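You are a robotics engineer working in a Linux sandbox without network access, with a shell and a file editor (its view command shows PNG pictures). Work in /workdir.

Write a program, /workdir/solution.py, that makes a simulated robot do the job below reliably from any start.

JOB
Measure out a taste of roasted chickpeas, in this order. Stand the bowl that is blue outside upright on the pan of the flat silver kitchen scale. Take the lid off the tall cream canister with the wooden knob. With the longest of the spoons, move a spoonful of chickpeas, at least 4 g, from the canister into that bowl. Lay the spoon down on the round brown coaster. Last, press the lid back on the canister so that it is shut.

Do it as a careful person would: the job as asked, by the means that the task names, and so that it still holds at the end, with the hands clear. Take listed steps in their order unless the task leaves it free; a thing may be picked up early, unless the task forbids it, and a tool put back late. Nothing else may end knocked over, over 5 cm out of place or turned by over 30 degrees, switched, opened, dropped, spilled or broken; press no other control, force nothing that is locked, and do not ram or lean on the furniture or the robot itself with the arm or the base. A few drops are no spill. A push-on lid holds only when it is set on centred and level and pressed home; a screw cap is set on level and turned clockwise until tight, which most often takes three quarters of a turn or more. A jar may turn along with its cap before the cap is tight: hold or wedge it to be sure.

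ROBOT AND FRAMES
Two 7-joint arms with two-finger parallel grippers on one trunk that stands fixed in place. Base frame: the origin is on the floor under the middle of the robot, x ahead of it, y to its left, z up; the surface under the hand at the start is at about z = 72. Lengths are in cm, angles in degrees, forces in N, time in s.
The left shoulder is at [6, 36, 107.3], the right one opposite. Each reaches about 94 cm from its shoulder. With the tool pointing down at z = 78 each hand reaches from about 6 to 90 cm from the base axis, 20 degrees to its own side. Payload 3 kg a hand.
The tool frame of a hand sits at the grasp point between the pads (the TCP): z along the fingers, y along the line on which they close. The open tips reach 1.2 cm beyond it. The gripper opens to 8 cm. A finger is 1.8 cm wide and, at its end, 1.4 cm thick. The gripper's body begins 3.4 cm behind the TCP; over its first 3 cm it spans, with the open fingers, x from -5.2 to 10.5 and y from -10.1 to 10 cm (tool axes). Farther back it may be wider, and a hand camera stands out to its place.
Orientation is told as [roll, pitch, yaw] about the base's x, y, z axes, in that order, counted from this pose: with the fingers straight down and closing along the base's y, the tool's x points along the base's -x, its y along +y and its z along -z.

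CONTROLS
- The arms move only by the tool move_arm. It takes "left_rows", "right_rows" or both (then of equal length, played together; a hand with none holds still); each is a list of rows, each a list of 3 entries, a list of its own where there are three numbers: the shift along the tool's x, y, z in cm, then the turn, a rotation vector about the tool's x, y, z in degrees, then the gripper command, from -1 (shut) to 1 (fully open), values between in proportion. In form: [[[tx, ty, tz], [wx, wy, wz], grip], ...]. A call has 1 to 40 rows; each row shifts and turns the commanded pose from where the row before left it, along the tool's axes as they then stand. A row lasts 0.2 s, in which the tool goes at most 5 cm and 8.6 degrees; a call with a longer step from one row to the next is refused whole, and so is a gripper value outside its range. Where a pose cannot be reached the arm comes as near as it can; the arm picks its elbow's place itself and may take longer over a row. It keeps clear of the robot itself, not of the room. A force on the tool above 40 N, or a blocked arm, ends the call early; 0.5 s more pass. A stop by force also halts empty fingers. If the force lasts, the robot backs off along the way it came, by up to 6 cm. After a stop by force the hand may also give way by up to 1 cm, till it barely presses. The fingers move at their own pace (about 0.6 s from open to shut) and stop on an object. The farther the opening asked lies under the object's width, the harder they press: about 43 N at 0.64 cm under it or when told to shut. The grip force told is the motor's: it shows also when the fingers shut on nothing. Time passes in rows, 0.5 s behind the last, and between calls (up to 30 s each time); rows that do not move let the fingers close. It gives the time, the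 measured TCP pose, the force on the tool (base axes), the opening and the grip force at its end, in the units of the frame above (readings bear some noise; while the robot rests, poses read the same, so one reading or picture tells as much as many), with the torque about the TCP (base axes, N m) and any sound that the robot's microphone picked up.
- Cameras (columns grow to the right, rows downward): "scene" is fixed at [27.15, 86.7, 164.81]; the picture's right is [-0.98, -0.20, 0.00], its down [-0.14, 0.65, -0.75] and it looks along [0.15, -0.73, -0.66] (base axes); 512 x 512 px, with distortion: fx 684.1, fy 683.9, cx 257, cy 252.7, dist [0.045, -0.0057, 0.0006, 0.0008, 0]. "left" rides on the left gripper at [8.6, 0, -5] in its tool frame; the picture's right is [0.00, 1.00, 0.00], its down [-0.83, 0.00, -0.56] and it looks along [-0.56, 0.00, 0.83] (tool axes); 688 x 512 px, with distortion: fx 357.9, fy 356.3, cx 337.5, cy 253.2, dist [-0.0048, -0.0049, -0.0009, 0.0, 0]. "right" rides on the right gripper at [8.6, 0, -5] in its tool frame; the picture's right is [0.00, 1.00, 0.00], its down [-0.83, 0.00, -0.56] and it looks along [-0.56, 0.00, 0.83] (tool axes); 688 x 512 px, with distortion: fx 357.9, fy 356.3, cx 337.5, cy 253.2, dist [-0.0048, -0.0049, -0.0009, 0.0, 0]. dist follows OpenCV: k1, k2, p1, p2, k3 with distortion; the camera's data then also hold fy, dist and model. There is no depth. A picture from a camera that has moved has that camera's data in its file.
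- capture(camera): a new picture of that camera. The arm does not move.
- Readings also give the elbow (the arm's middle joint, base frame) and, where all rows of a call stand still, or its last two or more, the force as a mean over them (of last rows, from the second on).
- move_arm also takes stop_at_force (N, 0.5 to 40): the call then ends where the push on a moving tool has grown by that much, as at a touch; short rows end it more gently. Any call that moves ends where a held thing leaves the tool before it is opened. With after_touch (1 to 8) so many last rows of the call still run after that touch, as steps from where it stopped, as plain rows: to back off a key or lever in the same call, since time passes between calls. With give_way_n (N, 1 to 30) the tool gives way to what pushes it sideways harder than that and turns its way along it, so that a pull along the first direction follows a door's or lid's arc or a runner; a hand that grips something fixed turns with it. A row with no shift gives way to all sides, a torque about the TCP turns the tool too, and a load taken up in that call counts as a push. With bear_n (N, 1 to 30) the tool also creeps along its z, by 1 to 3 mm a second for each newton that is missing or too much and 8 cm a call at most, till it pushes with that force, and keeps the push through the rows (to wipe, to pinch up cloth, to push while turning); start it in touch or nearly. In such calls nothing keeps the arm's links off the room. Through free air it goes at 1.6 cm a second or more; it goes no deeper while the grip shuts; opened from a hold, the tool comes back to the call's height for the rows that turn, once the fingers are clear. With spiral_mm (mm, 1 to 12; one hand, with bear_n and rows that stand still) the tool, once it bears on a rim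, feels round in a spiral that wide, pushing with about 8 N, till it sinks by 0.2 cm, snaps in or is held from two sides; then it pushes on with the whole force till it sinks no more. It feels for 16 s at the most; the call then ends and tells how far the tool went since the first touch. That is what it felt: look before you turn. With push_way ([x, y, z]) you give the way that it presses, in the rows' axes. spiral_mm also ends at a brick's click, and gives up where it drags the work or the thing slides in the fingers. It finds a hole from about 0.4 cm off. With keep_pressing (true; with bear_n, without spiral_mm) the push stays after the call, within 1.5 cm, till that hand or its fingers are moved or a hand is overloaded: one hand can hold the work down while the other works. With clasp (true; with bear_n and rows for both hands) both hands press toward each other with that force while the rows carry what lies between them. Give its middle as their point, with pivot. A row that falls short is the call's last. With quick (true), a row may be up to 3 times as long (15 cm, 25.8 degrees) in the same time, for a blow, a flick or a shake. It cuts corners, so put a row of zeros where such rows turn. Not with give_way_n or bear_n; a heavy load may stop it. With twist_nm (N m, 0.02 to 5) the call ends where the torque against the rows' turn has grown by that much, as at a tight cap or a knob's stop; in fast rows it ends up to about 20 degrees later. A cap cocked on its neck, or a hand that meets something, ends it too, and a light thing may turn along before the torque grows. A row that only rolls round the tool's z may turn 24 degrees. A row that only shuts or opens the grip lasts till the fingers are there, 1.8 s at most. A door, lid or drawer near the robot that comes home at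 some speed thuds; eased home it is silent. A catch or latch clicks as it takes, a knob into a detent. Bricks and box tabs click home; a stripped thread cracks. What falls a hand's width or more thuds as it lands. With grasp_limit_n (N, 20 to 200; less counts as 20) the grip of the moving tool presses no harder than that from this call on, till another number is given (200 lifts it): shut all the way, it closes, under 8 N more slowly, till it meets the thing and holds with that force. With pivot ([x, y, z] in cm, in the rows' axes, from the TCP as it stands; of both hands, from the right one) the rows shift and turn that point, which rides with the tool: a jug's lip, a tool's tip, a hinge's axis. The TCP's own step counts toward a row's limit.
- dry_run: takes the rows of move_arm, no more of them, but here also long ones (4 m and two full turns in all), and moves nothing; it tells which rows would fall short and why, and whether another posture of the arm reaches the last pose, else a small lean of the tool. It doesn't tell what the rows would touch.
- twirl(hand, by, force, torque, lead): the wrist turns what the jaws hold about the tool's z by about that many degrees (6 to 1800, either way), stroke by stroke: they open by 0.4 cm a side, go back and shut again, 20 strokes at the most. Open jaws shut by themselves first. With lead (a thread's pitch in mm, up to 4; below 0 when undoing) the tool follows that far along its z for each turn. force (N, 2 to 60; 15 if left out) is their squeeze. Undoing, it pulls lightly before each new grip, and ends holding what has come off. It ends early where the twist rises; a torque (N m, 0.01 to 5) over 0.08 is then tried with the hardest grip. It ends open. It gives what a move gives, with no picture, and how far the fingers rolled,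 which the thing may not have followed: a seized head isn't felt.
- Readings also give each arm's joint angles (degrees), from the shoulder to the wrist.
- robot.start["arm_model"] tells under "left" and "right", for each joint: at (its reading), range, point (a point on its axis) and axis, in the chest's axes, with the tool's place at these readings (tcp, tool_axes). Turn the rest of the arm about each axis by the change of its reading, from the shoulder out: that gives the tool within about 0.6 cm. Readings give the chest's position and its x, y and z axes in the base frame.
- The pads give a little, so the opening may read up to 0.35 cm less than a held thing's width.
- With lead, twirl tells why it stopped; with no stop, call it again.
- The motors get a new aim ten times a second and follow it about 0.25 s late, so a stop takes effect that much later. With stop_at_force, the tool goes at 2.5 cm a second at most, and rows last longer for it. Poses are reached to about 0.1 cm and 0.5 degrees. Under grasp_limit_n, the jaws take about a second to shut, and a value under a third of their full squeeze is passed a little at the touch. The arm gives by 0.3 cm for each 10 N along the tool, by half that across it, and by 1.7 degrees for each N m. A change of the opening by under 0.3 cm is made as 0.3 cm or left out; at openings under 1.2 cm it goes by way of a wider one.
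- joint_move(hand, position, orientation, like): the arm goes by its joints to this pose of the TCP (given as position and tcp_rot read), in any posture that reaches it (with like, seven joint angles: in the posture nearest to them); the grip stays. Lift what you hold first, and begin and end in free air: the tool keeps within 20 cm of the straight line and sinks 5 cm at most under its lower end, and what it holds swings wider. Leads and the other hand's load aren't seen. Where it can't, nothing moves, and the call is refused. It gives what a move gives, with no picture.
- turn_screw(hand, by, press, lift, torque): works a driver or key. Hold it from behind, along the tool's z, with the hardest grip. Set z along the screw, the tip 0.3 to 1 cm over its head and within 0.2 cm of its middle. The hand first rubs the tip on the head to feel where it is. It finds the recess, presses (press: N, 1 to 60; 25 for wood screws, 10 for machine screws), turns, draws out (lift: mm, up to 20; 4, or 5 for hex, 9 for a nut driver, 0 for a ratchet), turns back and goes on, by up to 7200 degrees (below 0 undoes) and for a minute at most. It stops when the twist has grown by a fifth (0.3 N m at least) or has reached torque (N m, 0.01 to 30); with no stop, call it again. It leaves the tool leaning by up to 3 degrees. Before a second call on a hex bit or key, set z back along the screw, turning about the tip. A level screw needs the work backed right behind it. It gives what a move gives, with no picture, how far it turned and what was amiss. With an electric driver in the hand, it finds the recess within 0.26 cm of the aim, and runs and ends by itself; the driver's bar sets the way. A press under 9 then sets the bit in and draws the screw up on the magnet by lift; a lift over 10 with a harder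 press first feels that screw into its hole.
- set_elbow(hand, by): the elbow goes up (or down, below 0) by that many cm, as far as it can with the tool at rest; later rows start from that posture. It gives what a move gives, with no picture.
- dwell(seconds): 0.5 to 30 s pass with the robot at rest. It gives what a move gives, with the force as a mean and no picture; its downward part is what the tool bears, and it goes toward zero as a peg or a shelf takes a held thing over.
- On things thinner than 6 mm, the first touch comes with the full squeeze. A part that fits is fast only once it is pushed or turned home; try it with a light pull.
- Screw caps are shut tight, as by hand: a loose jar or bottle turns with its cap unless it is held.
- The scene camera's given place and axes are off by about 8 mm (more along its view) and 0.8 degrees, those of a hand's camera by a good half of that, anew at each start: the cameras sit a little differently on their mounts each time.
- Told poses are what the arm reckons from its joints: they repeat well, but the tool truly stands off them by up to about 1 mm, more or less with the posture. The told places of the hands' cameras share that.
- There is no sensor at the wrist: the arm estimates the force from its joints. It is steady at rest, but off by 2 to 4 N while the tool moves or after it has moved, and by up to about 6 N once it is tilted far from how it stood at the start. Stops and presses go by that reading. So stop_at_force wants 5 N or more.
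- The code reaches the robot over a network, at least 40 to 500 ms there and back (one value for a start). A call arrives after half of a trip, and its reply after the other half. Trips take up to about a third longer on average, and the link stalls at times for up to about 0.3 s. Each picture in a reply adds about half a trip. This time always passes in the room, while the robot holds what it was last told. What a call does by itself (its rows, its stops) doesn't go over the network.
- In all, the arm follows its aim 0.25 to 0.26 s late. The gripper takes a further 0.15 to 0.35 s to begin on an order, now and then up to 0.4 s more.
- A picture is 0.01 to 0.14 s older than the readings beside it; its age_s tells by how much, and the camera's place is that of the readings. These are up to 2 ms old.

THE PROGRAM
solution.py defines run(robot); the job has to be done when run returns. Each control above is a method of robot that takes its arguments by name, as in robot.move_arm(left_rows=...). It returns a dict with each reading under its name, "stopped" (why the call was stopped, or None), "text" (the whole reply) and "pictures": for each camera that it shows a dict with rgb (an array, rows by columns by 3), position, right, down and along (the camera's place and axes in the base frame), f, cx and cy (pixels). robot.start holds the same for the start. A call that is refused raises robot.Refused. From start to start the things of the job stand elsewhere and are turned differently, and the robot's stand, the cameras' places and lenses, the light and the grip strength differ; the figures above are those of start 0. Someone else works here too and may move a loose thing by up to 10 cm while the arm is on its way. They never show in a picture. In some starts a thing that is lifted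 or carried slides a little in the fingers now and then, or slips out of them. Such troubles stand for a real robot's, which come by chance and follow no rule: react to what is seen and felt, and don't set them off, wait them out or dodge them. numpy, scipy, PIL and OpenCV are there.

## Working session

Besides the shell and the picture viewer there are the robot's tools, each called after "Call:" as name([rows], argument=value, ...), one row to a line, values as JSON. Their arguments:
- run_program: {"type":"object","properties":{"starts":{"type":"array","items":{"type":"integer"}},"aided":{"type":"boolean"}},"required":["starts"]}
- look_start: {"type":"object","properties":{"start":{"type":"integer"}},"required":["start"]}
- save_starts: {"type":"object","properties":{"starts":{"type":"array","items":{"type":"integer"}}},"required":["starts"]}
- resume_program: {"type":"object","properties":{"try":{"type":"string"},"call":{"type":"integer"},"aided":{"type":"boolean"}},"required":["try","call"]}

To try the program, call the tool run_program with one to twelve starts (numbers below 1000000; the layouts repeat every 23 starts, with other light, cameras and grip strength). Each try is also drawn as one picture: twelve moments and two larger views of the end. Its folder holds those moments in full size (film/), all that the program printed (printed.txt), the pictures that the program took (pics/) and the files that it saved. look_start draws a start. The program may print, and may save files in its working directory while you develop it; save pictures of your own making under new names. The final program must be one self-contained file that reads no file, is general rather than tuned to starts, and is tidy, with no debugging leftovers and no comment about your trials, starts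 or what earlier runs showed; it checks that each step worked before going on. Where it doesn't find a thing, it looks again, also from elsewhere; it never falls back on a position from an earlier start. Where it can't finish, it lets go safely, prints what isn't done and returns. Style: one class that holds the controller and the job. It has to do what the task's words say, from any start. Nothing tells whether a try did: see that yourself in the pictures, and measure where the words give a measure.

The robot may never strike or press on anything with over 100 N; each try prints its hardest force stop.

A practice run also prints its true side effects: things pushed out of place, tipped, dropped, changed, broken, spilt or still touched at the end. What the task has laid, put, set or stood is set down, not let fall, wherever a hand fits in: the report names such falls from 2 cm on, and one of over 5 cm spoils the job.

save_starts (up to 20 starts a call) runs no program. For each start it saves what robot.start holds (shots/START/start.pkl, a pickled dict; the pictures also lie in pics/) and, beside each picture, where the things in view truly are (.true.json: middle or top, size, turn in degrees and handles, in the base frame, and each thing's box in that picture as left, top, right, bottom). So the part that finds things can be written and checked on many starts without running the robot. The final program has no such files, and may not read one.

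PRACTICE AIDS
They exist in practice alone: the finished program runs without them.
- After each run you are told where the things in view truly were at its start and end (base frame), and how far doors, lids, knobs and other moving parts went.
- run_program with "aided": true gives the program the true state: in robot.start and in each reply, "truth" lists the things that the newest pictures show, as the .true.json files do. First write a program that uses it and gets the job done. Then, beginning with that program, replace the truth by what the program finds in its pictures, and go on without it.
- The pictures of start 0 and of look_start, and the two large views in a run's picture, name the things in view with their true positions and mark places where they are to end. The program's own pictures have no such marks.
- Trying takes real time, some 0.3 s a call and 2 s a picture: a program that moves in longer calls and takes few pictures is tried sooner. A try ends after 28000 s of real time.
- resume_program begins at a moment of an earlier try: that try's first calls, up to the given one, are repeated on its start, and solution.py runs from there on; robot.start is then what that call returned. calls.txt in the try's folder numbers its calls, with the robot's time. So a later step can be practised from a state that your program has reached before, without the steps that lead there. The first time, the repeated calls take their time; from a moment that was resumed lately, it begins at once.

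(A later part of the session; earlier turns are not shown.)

View /workdir/dev/z.png

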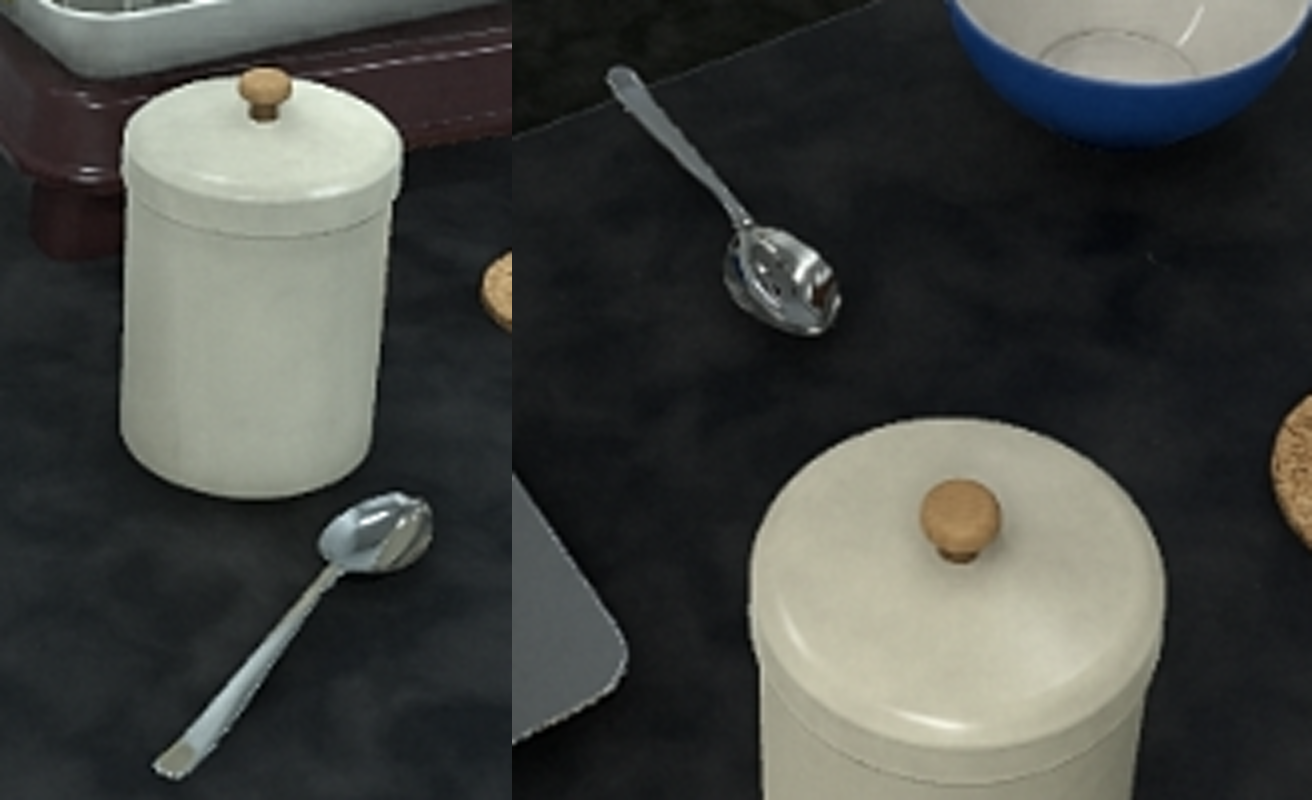

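View /workdir/dev/z2.png

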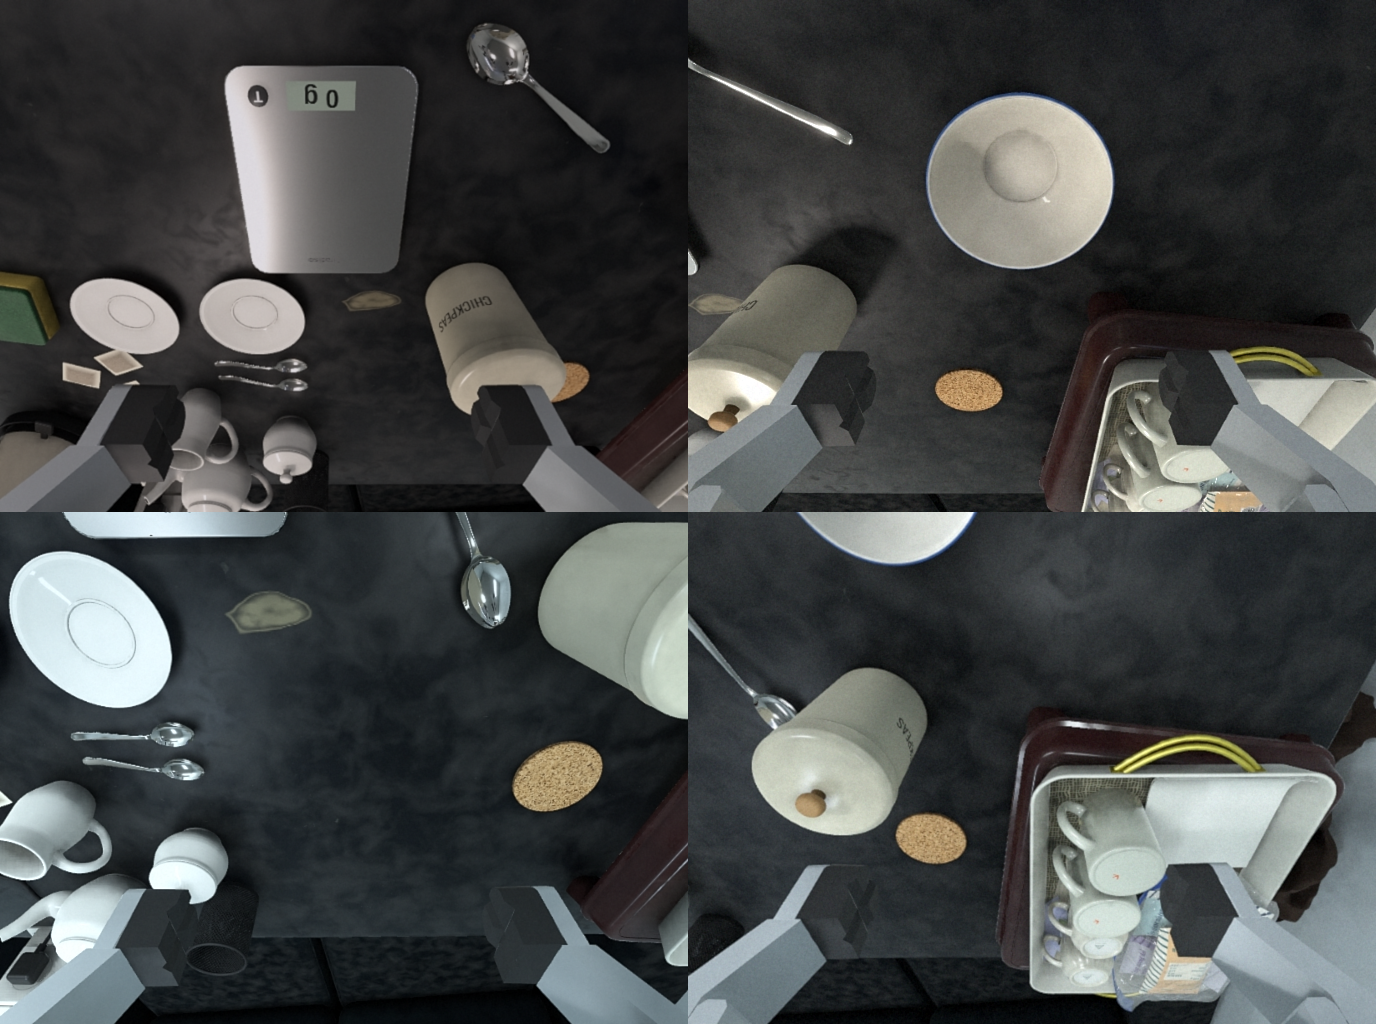

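```bash
cd /workdir; cat > dev/base.py <<'E'
import json, pickle
import numpy as np
import cv2
from scipy.spatial.transform import Rotation as Rot

R0 = np.diag([-1.0, 1.0, -1.0])
def rpy(r, p, y):
    return Rot.from_euler('xyz', [r, p, y], degrees=True).as_matrix() @ R0
def rz(a): return Rot.from_euler('z', a, degrees=True).as_matrix()
def ry(a): return Rot.from_euler('y', a, degrees=True).as_matrix()
def rx(a): return Rot.from_euler('x', a, degrees=True).as_matrix()
def A(*a): return np.array(a, float)

class Dev:
    def __init__(s, robot):
        s.r = robot; s.last = robot.start; s.truth = {}
        s.grip = {h: (1.0 if robot.start[h+'_gripper_width'] > 7.5 else -1.0) for h in ('left','right')}
        s.note(robot.start); s.n = 0
    def note(s, d):
        if 'left_position' in d: s.last = d
        t = d.get('truth')
        if t:
            for x in (t['things'] if isinstance(t, dict) else t): s.truth[x['name']] = x
        return d
    def pose(s, h):
        return np.array(s.last[h+'_position'], float), rpy(*s.last[h+'_tcp_rot'])
    def rows(s, h, way, step=4.0, turn=8.0, grip=None):
        p, R = s.pose(h); out = []
        g = s.grip[h] if grip is None else grip
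        for q, Q in way:
            if Q is None: Q = R
            q = np.array(q, float)
            w = Rot.from_matrix(R.T @ Q).as_rotvec()
            n = max(1, int(np.ceil(max(np.linalg.norm(q-p)/step, np.degrees(np.linalg.norm(w))/turn) - 1e-6)))
            d = (q-p)/n; dR = Rot.from_rotvec(w/n).as_matrix()
            for i in range(n):
                out.append([(R.T@d).tolist(), np.degrees(w/n).tolist(), g]); R = R@dR
            p, R = q, Q
        return out
    def go(s, h, way, step=4.0, turn=8.0, grip=None, tag='', **kw):
        if grip is not None: s.grip[h] = grip
        rows = s.rows(h, way, step, turn)
        while rows:
            d = s.note(s.r.move_arm(**{h+'_rows': rows[:40]}, **kw)); rows = rows[40:]
            if d['stopped']: break
        s.show(h, tag, way[-1][0]); return d
    def show(s, h, tag='', aim=None):
        d = s.last
        print(f"{tag} t={d['clock']} {h} p={d[h+'_position']} r={d[h+'_tcp_rot']} F={d[h+'_wrist_force']} M={d[h+'_moment']} w={d[h+'_gripper_width']} g={d[h+'_gripper_force']} q={d[h+'_joint angles']}", '' if aim is None else f'err={np.round(np.array(d[h+"_position"])-aim,2)}', d['stopped'] or '', [l for l in d['text'].split('\n') if 'ound' in l] or '')
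    def jaw(s, h, g, **kw):
        s.grip[h] = g
        d = s.note(s.r.move_arm(**{h+'_rows': [[[0,0,0],[0,0,0],g]]*3}, **kw)); s.show(h, 'jaw'); return d
    def shot(s, cam, name):
        d = s.note(s.r.capture(camera=cam))
        pic = d['pictures'][cam]
        pickle.dump({'pic': pic, 'truth': d.get('truth'), 'read': {k: v for k, v in s.last.items() if k not in ('pictures','text','truth')}}, open(f'{name}.pkl', 'wb'))
        cv2.imwrite(f'{name}.png', pic['rgb'][..., ::-1])
        return pic
    def view(s, target, dist, head, tilt=0.0):
        """tool pose whose camera looks at target from dist; head: heading of tool x when vertical; tilt: extra pitch"""
        R = rz(head+180) @ ry(34+tilt) @ R0
        cam = np.array(target, float) - dist * (R @ A(-0.56, 0, 0.83))
        return cam - R @ A(8.6, 0, -5), R
E
cat > dev/e1.py <<'E'
def run(robot):
    s = Dev(robot)
    T = s.truth
    print(type(robot.start.get('truth')), [m for m in dir(robot) if not m.startswith('_')])
    c = np.array(T['lid']['handles'][0])
    sp = np.array(T['spoon']['centre'])
    d = s.go('right', [(c+[0,0,12], rpy(0,0,0))], tag='above')
    print(d.keys(), list(d['pictures'].keys())); print(d['text'])
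    s.shot('right', 'a_above')
    s.jaw('right', 0.2)
    s.go('right', [(c+[0,0,0.1], rpy(0,0,0))], step=2, tag='down')
    s.shot('right', 'a_down')
    s.jaw('right', -1)
    s.shot('right', 'a_grip')
    for i in range(10):
        p, R = s.pose('right')
        s.go('right', [(c+[0,0,0.1+0.3*(i+1)], rpy(0,0,0))], step=0.3, tag='pull')
    s.shot('scene', 'a_pulled')
    print(T['lid'], T['chickpea canister'])
    if T['chickpea canister']['foot_top_z'][0] > 72.3:
        s.go('right', [(c+[0,0,0.1], rpy(0,0,0))], step=0.3, tag='back')
        s.jaw('right', 1)
        return
    s.go('right', [(c+[0,0,10], None), (c+[-10,-35,15], None)], tag='away')
    s.go('left', [s.view([c[0], c[1], 85.5], 22, 180, -10)], tag='look')
    s.shot('left', 'a_in1')
    s.go('left', [s.view([c[0], c[1], 85.5], 22, 180, -34)], tag='look')
    s.shot('left', 'a_in2')
    s.shot('scene', 'a_in3')
    print({k: v for k, v in T.items() if 'chick' in k})
    print(list(T))
    s.go('left', [s.view(sp, 30, 180, -10)], tag='look')
    s.shot('left', 'a_sp1')
    s.go('left', [s.view(sp, 18, 180, -10)], tag='look')
    s.shot('left', 'a_sp2')
    print(robot.dry_run(left_rows=[[[0,0,-10],[0,0,0],1],[[-100,0,0],[0,0,0],1]]))
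E
cat dev/base.py dev/e1.py > solution.py
```

```text
(no output)
```

Call:
run_program(starts=[0], aided=true)

```text
start 0: the program ran to its end; ended at 33 s after 29 calls; force stops 0; side effects: chickpea canister/cap is still touched; picture: runs/003_start0/film.png
truly, at the start (base frame, cm): rinsing bowl middle [40.9, 17.2, 75.4], turned 161.0 degrees; kitchen scale pan top [50.8, -26.0, 73.8], turned -90.0 degrees; chickpea canister middle [67.4, -2.2, 78.7], turned 103.0 degrees; spoon middle [41.5, -3.7, 72.9], turned 42.0 degrees; coaster middle [67.8, 11.9, 72.3], turned 109.0 degrees; lid middle [67.4, -2.2, 86.3], turned 103.0 degrees; mug middle [71.4, 33.2, 84.4], turned -114.0 degrees; mug middle [78.3, 32.5, 84.4], turned -128.0 degrees; kitchen scale middle [49.0, -26.0, 72.9], turned -90.0 degrees; saucer middle [67.5, -35.5, 72.9], turned -90.0 degrees; paper napkin middle [72.5, 44.9, 81.2], its own corners [[65.7, 51.6, 83.7], [65.4, 38.0, 83.4], [80.4, 38.1, 80.8], [80.4, 51.7, 80.8]], 100% lying open; paper napkin middle [72.5, 44.9, 81.0], its own corners [[65.7, 51.7, 83.5], [65.4, 38.1, 83.2], [80.4, 38.2, 80.7], [80.4, 51.8, 80.7]], 98% lying open; teaspoon middle [78.0, -36.0, 72.7], turned 93.0 degrees; paper napkin middle [72.5, 44.9, 80.9], its own corners [[65.6, 51.6, 83.3], [65.4, 38.1, 83.1], [80.4, 38.1, 80.6], [80.4, 51.7, 80.6]], 100% lying open; paper napkin middle [72.5, 44.9, 80.8], its own corners [[65.6, 51.7, 83.2], [65.4, 38.1, 82.9], [80.4, 38.2, 80.5], [80.4, 51.8, 80.5]], 97% lying open; tea cup middle [87.2, 33.1, 83.6], turned -97.0 degrees
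truly, at the end (base frame, cm): rinsing bowl middle [40.9, 17.2, 75.4], turned 161.0 degrees; kitchen scale pan top [50.8, -26.0, 73.8], turned -90.0 degrees; chickpea canister middle [67.4, -2.2, 78.7], turned 103.0 degrees; spoon middle [41.5, -3.7, 72.9], turned 42.0 degrees; coaster middle [67.8, 11.9, 72.3], turned 109.0 degrees; lid middle [57.3, -37.2, 101.2], turned 103.0 degrees; kitchen scale middle [49.0, -26.0, 72.9], turned -90.0 degrees; kitchen scale tare button middle [40.4, -31.5, 73.9], slid to -0.0 (shut 0.0, open 0.2); saucer middle [67.5, -35.5, 72.9], turned -90.0 degrees; saucer middle [67.5, -52.0, 72.9], turned -90.0 degrees; teaspoon middle [78.0, -36.0, 72.7], turned 93.0 degrees; teaspoon middle [82.0, -36.0, 72.7], turned 86.0 degrees; milk jug middle [88.0, -45.0, 77.0], turned 60.0 degrees; sponge middle [66.0, -65.5, 73.6]; tea bag middle [78.2, -57.5, 72.4], turned 24.0 degrees
truly, parts that move: kitchen scale tare button slides from 0 (shut) to 2 (open) mm: -0 at the start, -0 to -0 on the way, -0 at the end
(row 2: the arm is stretched; short by 79.1 cm and 0.0 degrees; no clear posture reaches the last pose from here)', 'left hand would fall short': 'row 2 (row 2: the arm is stretched; short by 79.1 cm and 0.0 degrees; no clear posture reaches the last pose from here)', 'truth': [{'name': 'rinsing bowl', 'centre': [40.9, 17.2, 75.4], 'size': [15.0, 14.8, 6.8], 'yaw': 161.0, 'tilt': 0, 'foot_top_z': [72.0, 78.8]}, {'name': 'kitchen scale pan', 'top': [50.8, -26.0, 73.8], 'size': [14.6, 14.0], 'yaw': -90.0}, {'name': 'chickpea canister', 'centre': [67.4, -2.2, 78.7], 'size': [10.6, 10.6, 13.5], 'yaw': 103.0, 'tilt': 0, 'foot_top_z': [72.0, 85.5]}, {'name': 'spoon', 'centre': [41.5, -3.7, 72.9], 'size': [18.9, 3.9, 1.8], 'yaw': 42.0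, 'tilt': 0, 'foot_top_z': [72.0, 73.8], 'handles': [[39.5, -5.5, 72.8]]}, {'name': 'coaster', 'centre': [67.8, 11.9, 72.3], 'size': [10.0, 10.0, 0.6], 'yaw': 109.0, 'tilt': 0, 'foot_top_z': [72.0, 72.6]}, {'name': 'lid', 'centre': [57.3, -37.2, 101.2], 'size': [11.2, 11.2, 4.4], 'yaw': 103.0, 'tilt': 0, 'foot_top_z': [99.0, 103.4], 'handles': [[57.3, -37.2, 102.9]]}, {'name': 'kitchen scale', 'centre': [49.0, -26.0, 72.9], 'size': [17.0, 22.0, 1.8], 'yaw': -90.0, 'tilt': 0, 'foot_top_z': [72.0, 73.8]}, {'name': 'kitchen scale tare button', 'centre': [40.4, -31.5, 73.9], 'handles': [[40.4, -31.5, 74.1]], 'moves': 'slides', 'axis': [0.0, 0.0, -1.0], 'now': -0.0, 'shut_open': [0.0, 0.2]}, {'name': 'saucer', 'centre': [67.5, -35.5, 72.9], 'size': [13.5, 13.3, 1.8], 'yaw': -90.0, 'tilt': 0, 'foot_top_z': [72.0, 73.8]}, {'name': 'saucer', 'centre': [67.5, -52.0, 72.9], 'size': [13.5, 13.3, 1.8], 'yaw': -90.0, 'tilt': 0, 'foot_top_z': [72.0, 73.8]}, {'name': 'teaspoon', 'centre': [78.0, -36.0, 72.7], 'size': [14.0, 2.9, 1.4], 'yaw': 93.0, 'tilt': 0, 'foot_top_z': [72.0, 73.4], 'handles': [[78.1, -38.0, 72.7]]}, {'name': 'teaspoon', 'centre': [82.0, -36.0, 72.7], 'size': [14.0, 2.9, 1.4], 'yaw': 86.0, 'tilt': 0, 'foot_top_z': [72.0, 73.4], 'handles': [[81.9, -38.0, 72.7]]}, {'name': 'milk jug', 'centre': [88.0, -45.0, 77.0], 'size': [11.5, 7.5, 10.0], 'yaw': 60.0, 'tilt': 0, 'foot_top_z': [72.0, 82.0], 'handles': [[90.7, -40.4, 78.4]]}, {'name': 'sponge', 'centre': [66.0, -65.5, 73.6], 'corners': [[70.9, -63.3, 72.3], [62.1, -61.8, 72.3], [61.1, -67.7, 73.7], [69.9, -69.2, 74.9]], 'top_z': 75.2}, {'name': 'tea bag', 'centre': [78.2, -57.5, 72.4], 'size': [4.6, 5.4, 0.7], 'yaw': 24.0, 'tilt': 0, 'foot_top_z': [72.0, 72.7]}], 'pictures': {}}
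```

```bash
cd /workdir/runs/003_start0; ls . pics film | head -80; cut -c1-330 printed.txt | head -70; head -12 calls.txt | cut -c1-200
```

```text
.:
a_above.pkl
a_above.png
a_down.pkl
a_down.png
a_grip.pkl
a_grip.png
a_in1.pkl
a_in1.png
a_in2.pkl
a_in2.png
a_in3.pkl
a_in3.png
a_pulled.pkl
a_pulled.png
a_sp1.pkl
a_sp1.png
a_sp2.pkl
a_sp2.png
calls.txt
film
film.png
pics
printed.txt
solution.py

film:
00_0s.png
01_6s.png
02_6s.png
03_11s.png
04_17s.png
05_19s.png
06_19s.png
07_25s.png
08_28s.png
09_33s.png
10_33s.png
11_33s.png

pics:
000_left.json
000_left.png
000_right.json
000_right.png
000_scene.json
000_scene.png
002_right.json
002_right.png
006_right.json
006_right.png
008_right.json
008_right.png
021_scene.json
021_scene.png
025_left.json
025_left.png
027_left.json
027_left.png
028_scene.json
028_scene.png
030_left.json
030_left.png
032_left.json
032_left.png
<class 'list'> ['Refused', 'start']
above t=1.7 right p=[67.4, -2.15, 100.08] r=[-0.2, 0.0, -0.1] F=[-0.8, -0.2, -0.5] M=[0.09, -0.22, 0.27] w=8.01 g=0.1 q=[22.2, 31.0, 8.5, 85.2, -5.0, 64.2, 31.7] err=[0.   0.05 0.08]  
dict_keys(['stopped', 'text', 'clock', 'left_position', 'left_tcp_rot', 'left_wrist_force', 'left_moment', 'left_gripper_width', 'left_gripper_force', 'left_joint angles', 'left_elbow', 'right_position', 'right_tcp_rot', 'right_wrist_force', 'right_moment', 'right_gripper_width', 'right_gripper_force', 'right_joint angles', 'rig
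clock: 1.7
left_position: [63.28, 26.33, 109.19]
left_tcp_rot: [0.0, 0.1, -0.1]
left_wrist_force: [-0.2, -0.2, 0.0]
left_moment: [0.04, 0.11, 0.03]
left_gripper_width: 8.01
left_gripper_force: 0.0
left_joint angles: [6.5, 4.9, 3.1, 109.2, -0.3, 65.9, 9.7]
left_elbow: [16.79, 34.28, 138.1]
right_position: [67.4, -2.15, 100.08]
right_tcp_rot: [-0.2, 0.0, -0.1]
right_wrist_force: [-0.8, -0.2, -0.5]
right_moment: [0.09, -0.22, 0.27]
right_gripper_width: 8.01
right_gripper_force: 0.1
right_joint angles: [22.2, 31.0, 8.5, 85.2, -5.0, 64.2, 31.7]
right_elbow: [27.11, -26.08, 130.19]
right joints allow a turn about the tool's z of: [90.0, -260.0]
chest position: [-0.02, -0.01, 107.3]
chest axes: [[1.0, 0.0001, 0.0002], [-0.0001, 1.0, 0.0002], [-0.0002, -0.0002, 1.0]]
jaw t=3.8 right p=[67.36, -2.14, 99.96] r=[0.0, 0.0, 0.0] F=[-0.6, -1.1, 0.5] M=[0.13, -0.3, 0.33] w=4.79 g=0.0 q=[22.1, 30.9, 8.6, 85.6, -4.9, 63.9, 31.7]   
down t=5.7 right p=[67.41, -2.22, 88.12] r=[0.0, 0.1, 0.0] F=[-1.8, -0.2, 1.0] M=[0.06, -0.37, 0.37] w=4.79 g=0.1 q=[22.6, 39.4, 7.5, 89.9, -6.1, 51.2, 32.3] err=[ 0.01 -0.02  0.02]  
jaw t=7.8 right p=[67.42, -2.23, 88.12] r=[0.0, 0.0, 0.0] F=[-1.9, -0.4, 0.8] M=[0.07, -0.37, 0.37] w=1.93 g=43.3 q=[22.6, 39.4, 7.5, 90.0, -6.1, 51.1, 32.3]   
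pull t=9.1 right p=[67.45, -2.23, 88.4] r=[0.0, 0.0, 0.0] F=[-1.5, -0.6, -0.4] M=[0.04, -0.25, 0.28] w=1.93 g=43.2 q=[22.6, 39.1, 7.6, 89.9, -6.1, 51.4, 32.3] err=[ 0.05 -0.03  0.  ]  
pull t=10.2 right p=[67.43, -2.14, 88.69] r=[0.0, 0.0, 0.0] F=[-2.2, -0.2, -0.6] M=[-0.1, -0.28, 0.21] w=1.93 g=43.0 q=[22.6, 38.9, 7.6, 89.8, -6.1, 51.7, 32.3] err=[ 0.03  0.06 -0.01]  
pull t=11.4 right p=[67.36, -2.23, 89.04] r=[0.0, 0.0, 0.0] F=[-1.9, -0.7, -1.2] M=[0.04, -0.22, 0.16] w=1.93 g=42.6 q=[22.6, 38.4, 7.6, 90.1, -6.0, 51.9, 32.3] err=[-0.04 -0.03  0.04]  
pull t=12.4 right p=[67.36, -2.24, 89.22] r=[0.0, 0.0, 0.0] F=[-1.7, -0.4, -1.8] M=[0.03, -0.21, 0.14] w=1.93 g=42.7 q=[22.5, 38.2, 7.6, 90.1, -6.0, 52.1, 32.3] err=[-0.04 -0.04 -0.08]  
pull t=13.5 right p=[67.45, -2.22, 89.61] r=[0.0, 0.1, 0.0] F=[-0.7, -0.6, -0.9] M=[0.02, -0.19, 0.08] w=1.93 g=42.6 q=[22.5, 38.1, 7.7, 89.7, -5.9, 52.7, 32.2] err=[ 0.05 -0.02  0.01]  
pull t=14.5 right p=[67.38, -2.12, 89.98] r=[0.0, 0.0, 0.0] F=[-1.0, -1.7, -1.1] M=[0.06, -0.22, 0.12] w=1.93 g=43.2 q=[22.6, 37.7, 7.7, 89.8, -5.9, 53.0, 32.3] err=[-0.02  0.08  0.08]  
pull t=15.4 right p=[67.41, -2.23, 90.16] r=[0.0, 0.0, 0.0] F=[0.0, -0.7, -1.0] M=[0.0, -0.09, 0.14] w=1.93 g=42.5 q=[22.5, 37.5, 7.7, 89.8, -5.9, 53.1, 32.2] err=[ 0.01 -0.03 -0.04]  
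pull t=16.6 right p=[67.45, -2.22, 90.51] r=[0.0, 0.0, 0.0] F=[0.1, -0.7, -2.0] M=[0.06, -0.11, 0.05] w=1.93 g=42.8 q=[22.5, 37.2, 7.7, 89.7, -5.8, 53.4, 32.1] err=[ 0.05 -0.02  0.01]  
pull t=17.5 right p=[67.39, -2.14, 90.79] r=[0.0, 0.0, 0.0] F=[-0.4, 0.0, -1.9] M=[0.05, -0.11, 0.07] w=1.93 g=43.3 q=[22.5, 37.1, 7.8, 89.6, -5.8, 53.8, 32.2] err=[-0.01  0.06 -0.01]  
pull t=18.7 right p=[67.42, -2.26, 91.11] r=[0.0, 0.0, 0.0] F=[-0.6, 0.6, -1.4] M=[-0.05, -0.21, -0.02] w=1.93 g=42.6 q=[22.4, 36.8, 7.8, 89.6, -5.8, 54.1, 32.1] err=[ 0.02 -0.06  0.01]  
{'name': 'lid', 'centre': [67.4, -2.2, 89.3], 'size': [11.2, 11.2, 4.4], 'yaw': 103.0, 'tilt': 0, 'foot_top_z': [87.1, 91.5], 'handles': [[67.4, -2.2, 91.0]]} {'name': 'chickpea canister', 'centre': [67.4, -2.2, 78.7], 'size': [10.6, 10.6, 13.5], 'yaw': 103.0, 'tilt': 0, 'foot_top_z': [72.0, 85.5]}
away t=22.2 right p=[57.24, -37.24, 102.92] r=[0.0, 0.1, -0.1] F=[0.4, 0.6, 0.7] M=[0.05, 0.12, 0.31] w=1.93 g=43.2 q=[1.6, -3.3, -2.9, 128.9, -0.2, 54.5, -1.2] err=[-0.16 -0.04 -0.08]  
look t=25.0 left p=[68.65, 0.61, 100.07] r=[0.0, 21.6, -0.1] F=[1.3, -0.8, -0.3] M=[0.09, 0.26, -0.31] w=8.01 g=0.1 q=[23.6, 63.8, 10.1, 26.5, 1.4, 109.0, 29.7] err=[-0.74  2.81  0.94]  
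look t=27.2 left p=[63.71, -2.11, 98.84] r=[0.1, 0.1, 0.1] F=[-0.5, -0.7, 0.0] M=[0.27, 0.06, -0.01] w=8.01 g=0.1 q=[24.8, 30.0, 10.6, 88.9, -6.0, 61.8, 37.0] err=[0.03 0.09 0.08]  
{'chickpea canister': {'name': 'chickpea canister', 'centre': [67.4, -2.2, 78.7], 'size': [10.6, 10.6, 13.5], 'yaw': 103.0, 'tilt': 0, 'foot_top_z': [72.0, 85.5]}}
['rinsing bowl', 'kitchen scale pan', 'chickpea canister', 'spoon', 'coaster', 'lid', 'mug', 'kitchen scale', 'saucer', 'paper napkin', 'teaspoon', 'tea cup', 'serving tray', 'kitchen scale tare button', 'sponge', 'milk jug']
look t=30.6 left p=[42.15, -3.69, 94.26] r=[-0.2, 24.0, -0.2] F=[1.2, 0.0, -0.2] M=[-0.11, 0.49, -0.23] w=8.01 g=0.1 q=[24.7, 17.7, 19.0, 114.5, 11.7, 66.8, 37.2] err=[ 0.05  0.01 -0.15]  
look t=32.3 left p=[44.13, -3.7, 82.63] r=[0.1, 23.9, 0.2] F=[0.4, -0.8, 0.6] M=[0.03, 0.3, -0.44] w=8.01 g=0.0 q=[26.1, 31.9, 16.7, 112.4, 8.5, 55.3, 36.0] err=[-0.06  0.    0.05]  
{'stopped': None, 'text': 'left hand would fall short: row 2 (row 2: the arm is stretched; short by 79.1 cm and 0.0 degrees; no clear posture reaches the last pose from here)', 'left hand would fall short': 'row 2 (row 2: the arm is stretched; short by 79.1 cm and 0.0 degrees; no clear posture reaches the last pose from here)', 
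1 1.7 s move_arm
2 1.9 s capture
3 3.8 s move_arm
4 5.7 s move_arm
5 6.0 s capture
6 7.8 s move_arm
7 8.0 s capture
8 9.1 s move_arm
9 10.2 s move_arm
10 11.4 s move_arm
11 12.4 s move_arm
12 13.5 s move_arm
```

```bash
cd /workdir; cat > dev/tile.py <<'E'
import sys,cv2,numpy as np
# tile.py out cols scale files...
out,cols,sc=sys.argv[1],int(sys.argv[2]),float(sys.argv[3])
ims=[]
for f in sys.argv[4:]:
    crop=None
    if ':' in f: f,c=f.split(':'); crop=list(map(int,c.split(',')))
    im=cv2.imread(f)
    if crop: im=im[crop[1]:crop[3],crop[0]:crop[2]]
    im=cv2.resize(im,None,fx=sc,fy=sc,interpolation=cv2.INTER_AREA if sc<1 else cv2.INTER_CUBIC)
    p=f.split('/'); cv2.putText(im,(p[1].split('_start')[-1]+' ' if len(p)>2 else '')+p[-1][:-4],(3,14),0,0.45,(0,255,255),1); ims.append(im)
H=max(i.shape[0] for i in ims);W=max(i.shape[1] for i in ims)
rows=(len(ims)+cols-1)//cols
M=np.zeros((rows*H,cols*W,3),np.uint8)
for k,i in enumerate(ims): M[k//cols*H:k//cols*H+i.shape[0],k%cols*W:k%cols*W+i.shape[1]]=i
cv2.imwrite(out,M)
E
r=runs/003_start0; python3 dev/tile.py dev/t.png 2 1 $r/a_grip.png $r/a_in1.png $r/a_in2.png $r/a_sp2.png
```

```text
(no output)
```

View /workdir/dev/t.png

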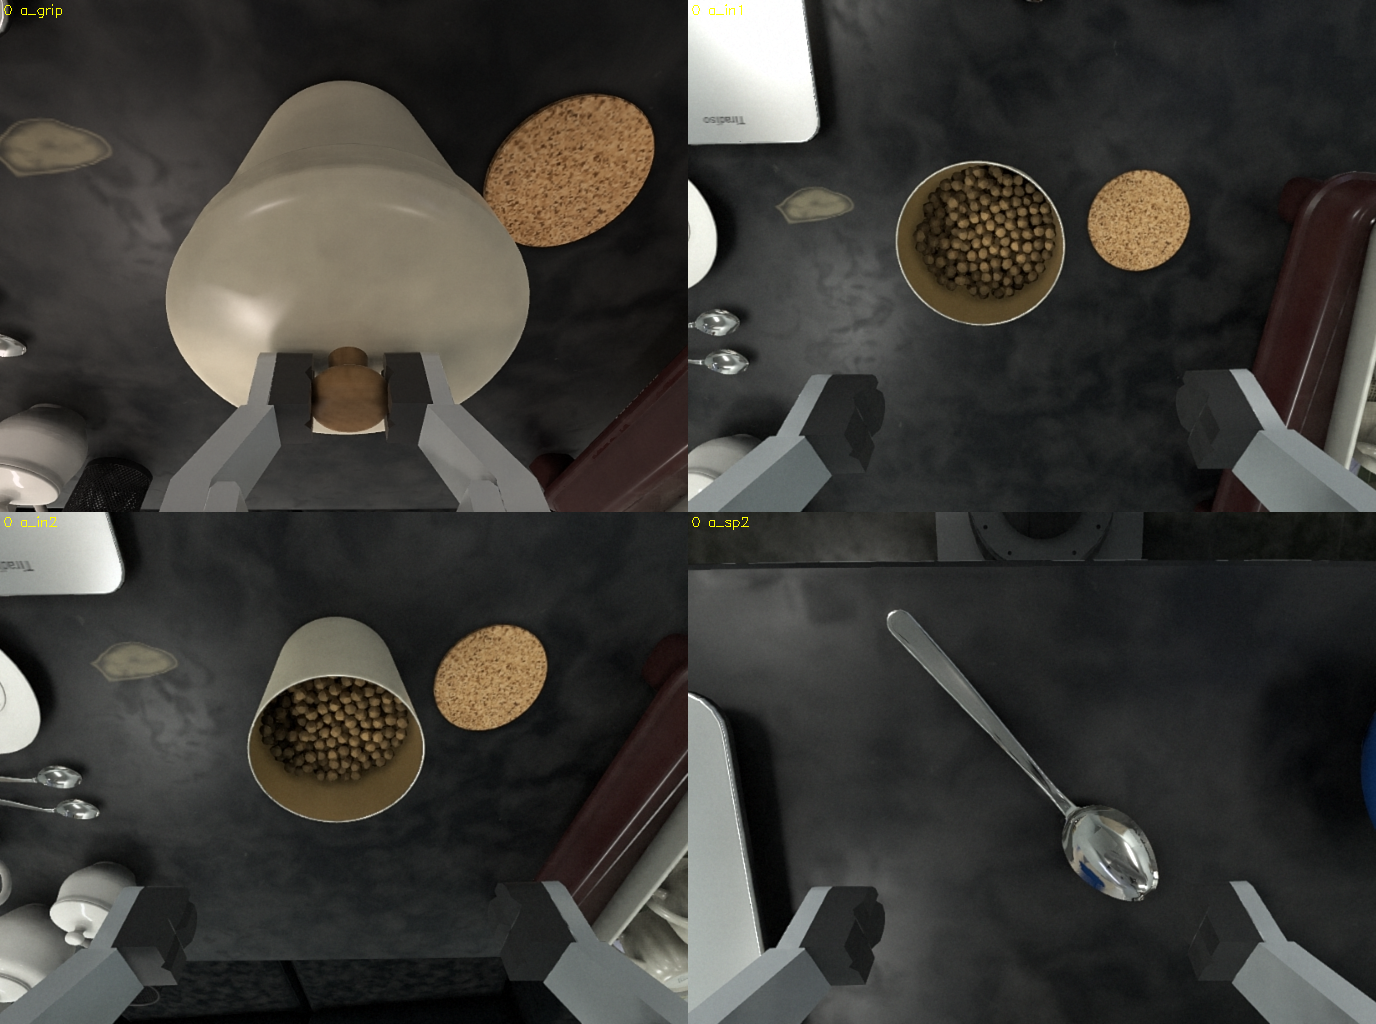

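```bash
cd /workdir; cat > dev/geo.py <<'E'
import numpy as np, cv2, pickle, json
def project(p, X):
    X=np.atleast_2d(X)-np.asarray(p['position'])
    z=X@np.asarray(p['along']); x=X@np.asarray(p['right'])/z; y=X@np.asarray(p['down'])/z
    k1,k2,p1,p2,k3=p['dist']; r2=x*x+y*y; g=1+k1*r2+k2*r2*r2+k3*r2**3
    return np.stack([p['f']*(x*g+2*p1*x*y+p2*(r2+2*x*x))+p['cx'], p['fy']*(y*g+p1*(r2+2*y*y)+2*p2*x*y)+p['cy']],-1)
def rays(p, uv):
    K=np.array([[p['f'],0,p['cx']],[0,p['fy'],p['cy']],[0,0,1]])
    n=cv2.undistortPoints(np.asarray(uv,float).reshape(-1,1,2),K,np.asarray(p['dist'],float)).reshape(-1,2)
    return n[:,:1]*np.asarray(p['right'])+n[:,1:]*np.asarray(p['down'])+np.asarray(p['along'])
def onplane(p,uv,z):
    d=rays(p,uv); return np.asarray(p['position'])+d*((z-p['position'][2])/d[:,2])[:,None]
def truth(s):
    T={}
    for c in ['scene','left','right']:
        for t in json.load(open(f'/workdir/shots/{s}/pics/000_{c}.true.json'))['things']: T.setdefault(t['name'],t)
    return T
def start(s): return pickle.load(open(f'/workdir/shots/{s}/start.pkl','rb'))
E
cat > dev/bowlprof.py <<'E'
from geo import *
# outer profile of the bowl: largest radius at each height whose circle stays within the blue/white silhouette on the near side
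for s in [8,10,18,21,1,15,11]:
    p=start(s)['pictures']['scene']; c=np.array(truth(s)['rinsing bowl']['centre'])
    im=p['rgb'].astype(int); blue=((im[...,2]-im[...,0])>18)&(im[...,2]>1.5*im[...,0])
    ys,xs=np.nonzero(blue); uv=project(p,c)[0]; k=np.hypot(xs-uv[0],ys-uv[1])<70
    hull=cv2.convexHull(np.stack([xs[k],ys[k]],1).astype(np.float32))
    top=np.array([c[0],c[1],78.8]); a=np.linspace(0,2*np.pi,90)
    ring=lambda r,z: project(p,np.stack([c[0]+r*np.cos(a),c[1]+r*np.sin(a),z+0*a],1))
    R=ring(7.5,78.8); off=np.array([ (xs[k].min()+xs[k].max())/2-(R[:,0].min()+R[:,0].max())/2,0])
    print(s,xs[k].max()-xs[k].min(),np.ptp(R[:,0]).round(1),off.round(1))
E
cd dev; python3 bowlprof.py; cd ..; python3 dev/tile.py dev/t.png 2 5 shots/8/pics/000_scene.png:95,195,225,295 runs/003_start0/a_in1.png:100,360,230,490
```

```text
8 97 95.7 [1.1 0. ]
10 60 62.8 [-1.9  0. ]
18 76 76.7 [5.1 0. ]
21 70 73.5 [5.4 0. ]
1 61 64.4 [-2.9  0. ]
15 93 93.5 [-2.2  0. ]
11 70 73.5 [-20.5   0. ]
```

View /workdir/dev/t.png

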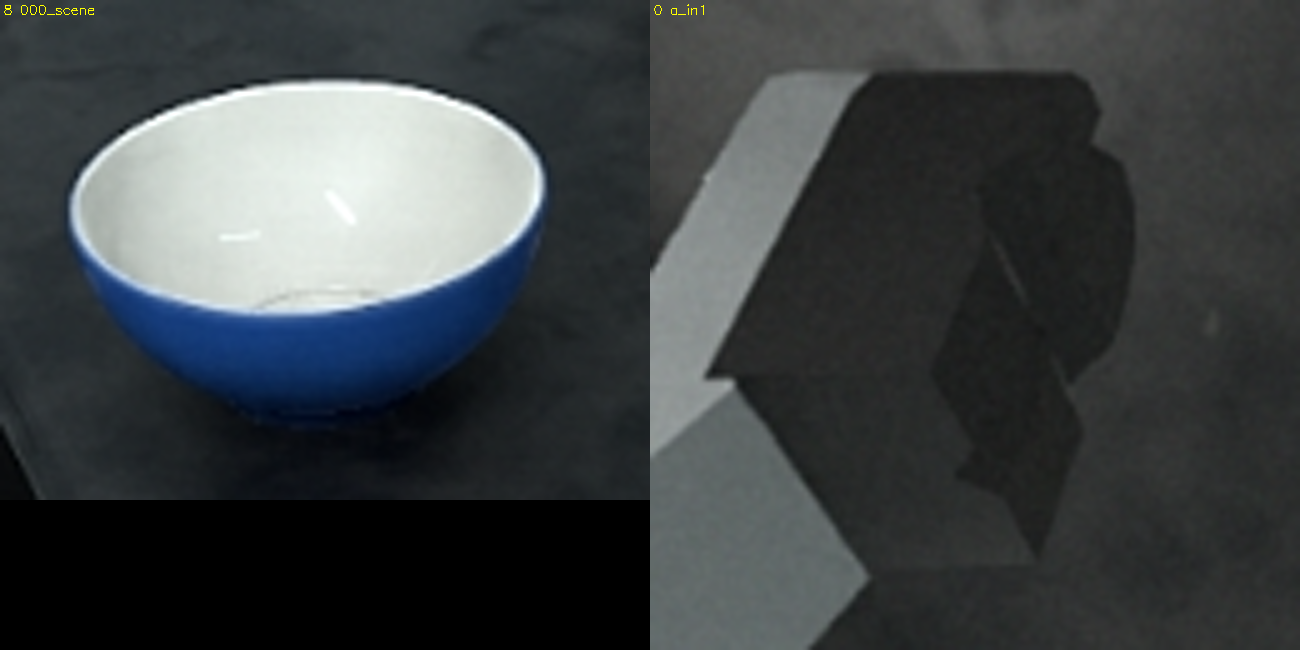

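```bash
cd /workdir; cat >> dev/base.py <<'E'

def frame(x, z):
    z = np.array(z, float); z /= np.linalg.norm(z)
    x = np.array(x, float); x = x - z*(x@z); x /= np.linalg.norm(x)
    return np.stack([x, np.cross(z, x), z], 1)
def hd(a): return A(np.cos(np.radians(a)), np.sin(np.radians(a)), 0)
UP = A(0,0,1)
def camlook(cam, target, down):
    """tool pose for a camera at cam looking at target, picture-down along down"""
    al = np.array(target, float) - cam; al /= np.linalg.norm(al)
    dn = np.array(down, float); dn = dn - al*(dn@al); dn /= np.linalg.norm(dn)
    R = frame(-0.828*dn - 0.561*al, -0.561*dn + 0.828*al)
    return cam - R @ A(8.6,0,-5), R
def brief(t): return {k: t[k] for k in ('name','centre','yaw','tilt','foot_top_z') if k in t}
E
cat > dev/e2.py <<'E'
def run(robot):
    s = Dev(robot); T = s.truth
    b = np.array(T['rinsing bowl']['centre']); pan = np.array(T['kitchen scale pan']['top'])
    c = np.array(T['lid']['handles'][0]); sp = np.array(T['spoon']['centre']); yaw = T['spoon']['yaw']
    s.go('left', [(A(45,40,108), rpy(0,0,-90))], tag='park')
    out = hd(-90); t = np.radians(12)
    R = frame([-1,0,0], -np.sin(t)*out - np.cos(t)*UP)
    g = A(b[0], b[1], 77.8) + 7.05*out
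    s.go('right', [(g + [0,0,20], R), (g - 5*R[:,2], R)], grip=-0.1, tag='pre')
    s.go('right', [(g, R)], step=1.5, tag='down')
    s.jaw('right', -1); s.shot('right', 'b_grip'); print(brief(T['rinsing bowl']))
    s.go('right', [(g+[0,0,6], R)], step=1.5, tag='lift'); s.shot('right', 'b_lift'); print(brief(T['rinsing bowl']))
    g2 = g + A(pan[0]-b[0], pan[1]-b[1], 1.8)
    s.go('right', [(g2+[0,0,4], R), (g2+[0,0,0.8], R)], step=2.5, tag='carry'); s.shot('right', 'b_carry'); print(brief(T['rinsing bowl']))
    s.go('right', [(g2+[0,0,-0.5], R)], step=0.2, stop_at_force=6, tag='set')
    s.jaw('right', -0.1); s.shot('right', 'b_set'); print(brief(T['rinsing bowl']))
    s.go('right', [(g2-6*R[:,2], R), (g2+[0,0,20], R)], tag='up')
    s.go('right', [camlook(A(pan[0]-8,pan[1],100), pan+[-5,0,0], [1,0,0])]); s.shot('right', 'b_scale')
    s.go('right', [(c+[0,0,10], rpy(0,0,0)), (c+[0,0,3], None)], grip=0.2, tag='above')
    s.go('right', [(c+[0,0,0.1], rpy(0,0,0))], step=1, tag='down')
    s.jaw('right', -1)
    for i in range(4):
        s.go('right', [(c+[0,0,0.1+0.1*(i+1)], rpy(0,0,0))], step=0.3, tag='pull')
    s.go('right', [(c+[0,0,4], None)], step=1)
    s.go('right', [(A(69,-19,92), None), (A(69,-19,77), None)], step=2.5)
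    s.go('right', [(A(69,-19,75), None)], step=0.2, stop_at_force=6, tag='lid down')
    s.jaw('right', 0.2)
    s.go('right', [(A(69,-19,97), None), (A(52,-32,102), None)], grip=0.2); s.jaw('right', 1)
    s.shot('right', 'l_down'); print(brief(T['lid']), brief(T['chickpea canister']))
    u = hd(yaw); be = np.radians(25)
    R = frame(u, np.sin(be)*u - np.cos(be)*UP)
    g = A(sp[0], sp[1], 72) - 5.7*u
    tip = g + UP*(1.2*np.cos(be)+0.9*np.sin(be)) - u*(1.2*np.sin(be) - 0.9*np.cos(be)) - 0.4*u
    s.go('left', [(tip+[0,0,25], R), (tip+[0,0,10], R)], grip=-0.2, tag='pre'); s.shot('left', 's_pre')
    s.go('left', [(tip+[0,0,1], R)], step=2)
    s.go('left', [(tip+[0,0,-1], R)], step=0.2, stop_at_force=5, tag='touch')
    p, _ = s.pose('left')
    s.go('left', [(p+[0,0,0.1], R)], step=0.2)
    s.shot('left', 's_down')
    s.jaw('left', -1); s.shot('left', 's_grip'); print(brief(T['spoon']))
    s.go('left', [(p+[0,0,3], R)], step=1)
    R2 = rz(-90-yaw) @ R
    s.go('left', [(p+[0,0,15], R), (A(48,12,92), R2)], step=2.5, tag='show'); s.shot('left', 's_lift'); print(brief(T['spoon']))
    s.go('right', [camlook(A(46,-6,112), A(48,2,91), [1,0,0])] if False else [camlook(A(34,-14,104), A(48,3,90), [0,0,1])], tag='look')
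    s.shot('right', 's_side'); s.shot('scene', 's_scene')
E
cat dev/base.py dev/e2.py > solution.py
```

```text
(no output)
```

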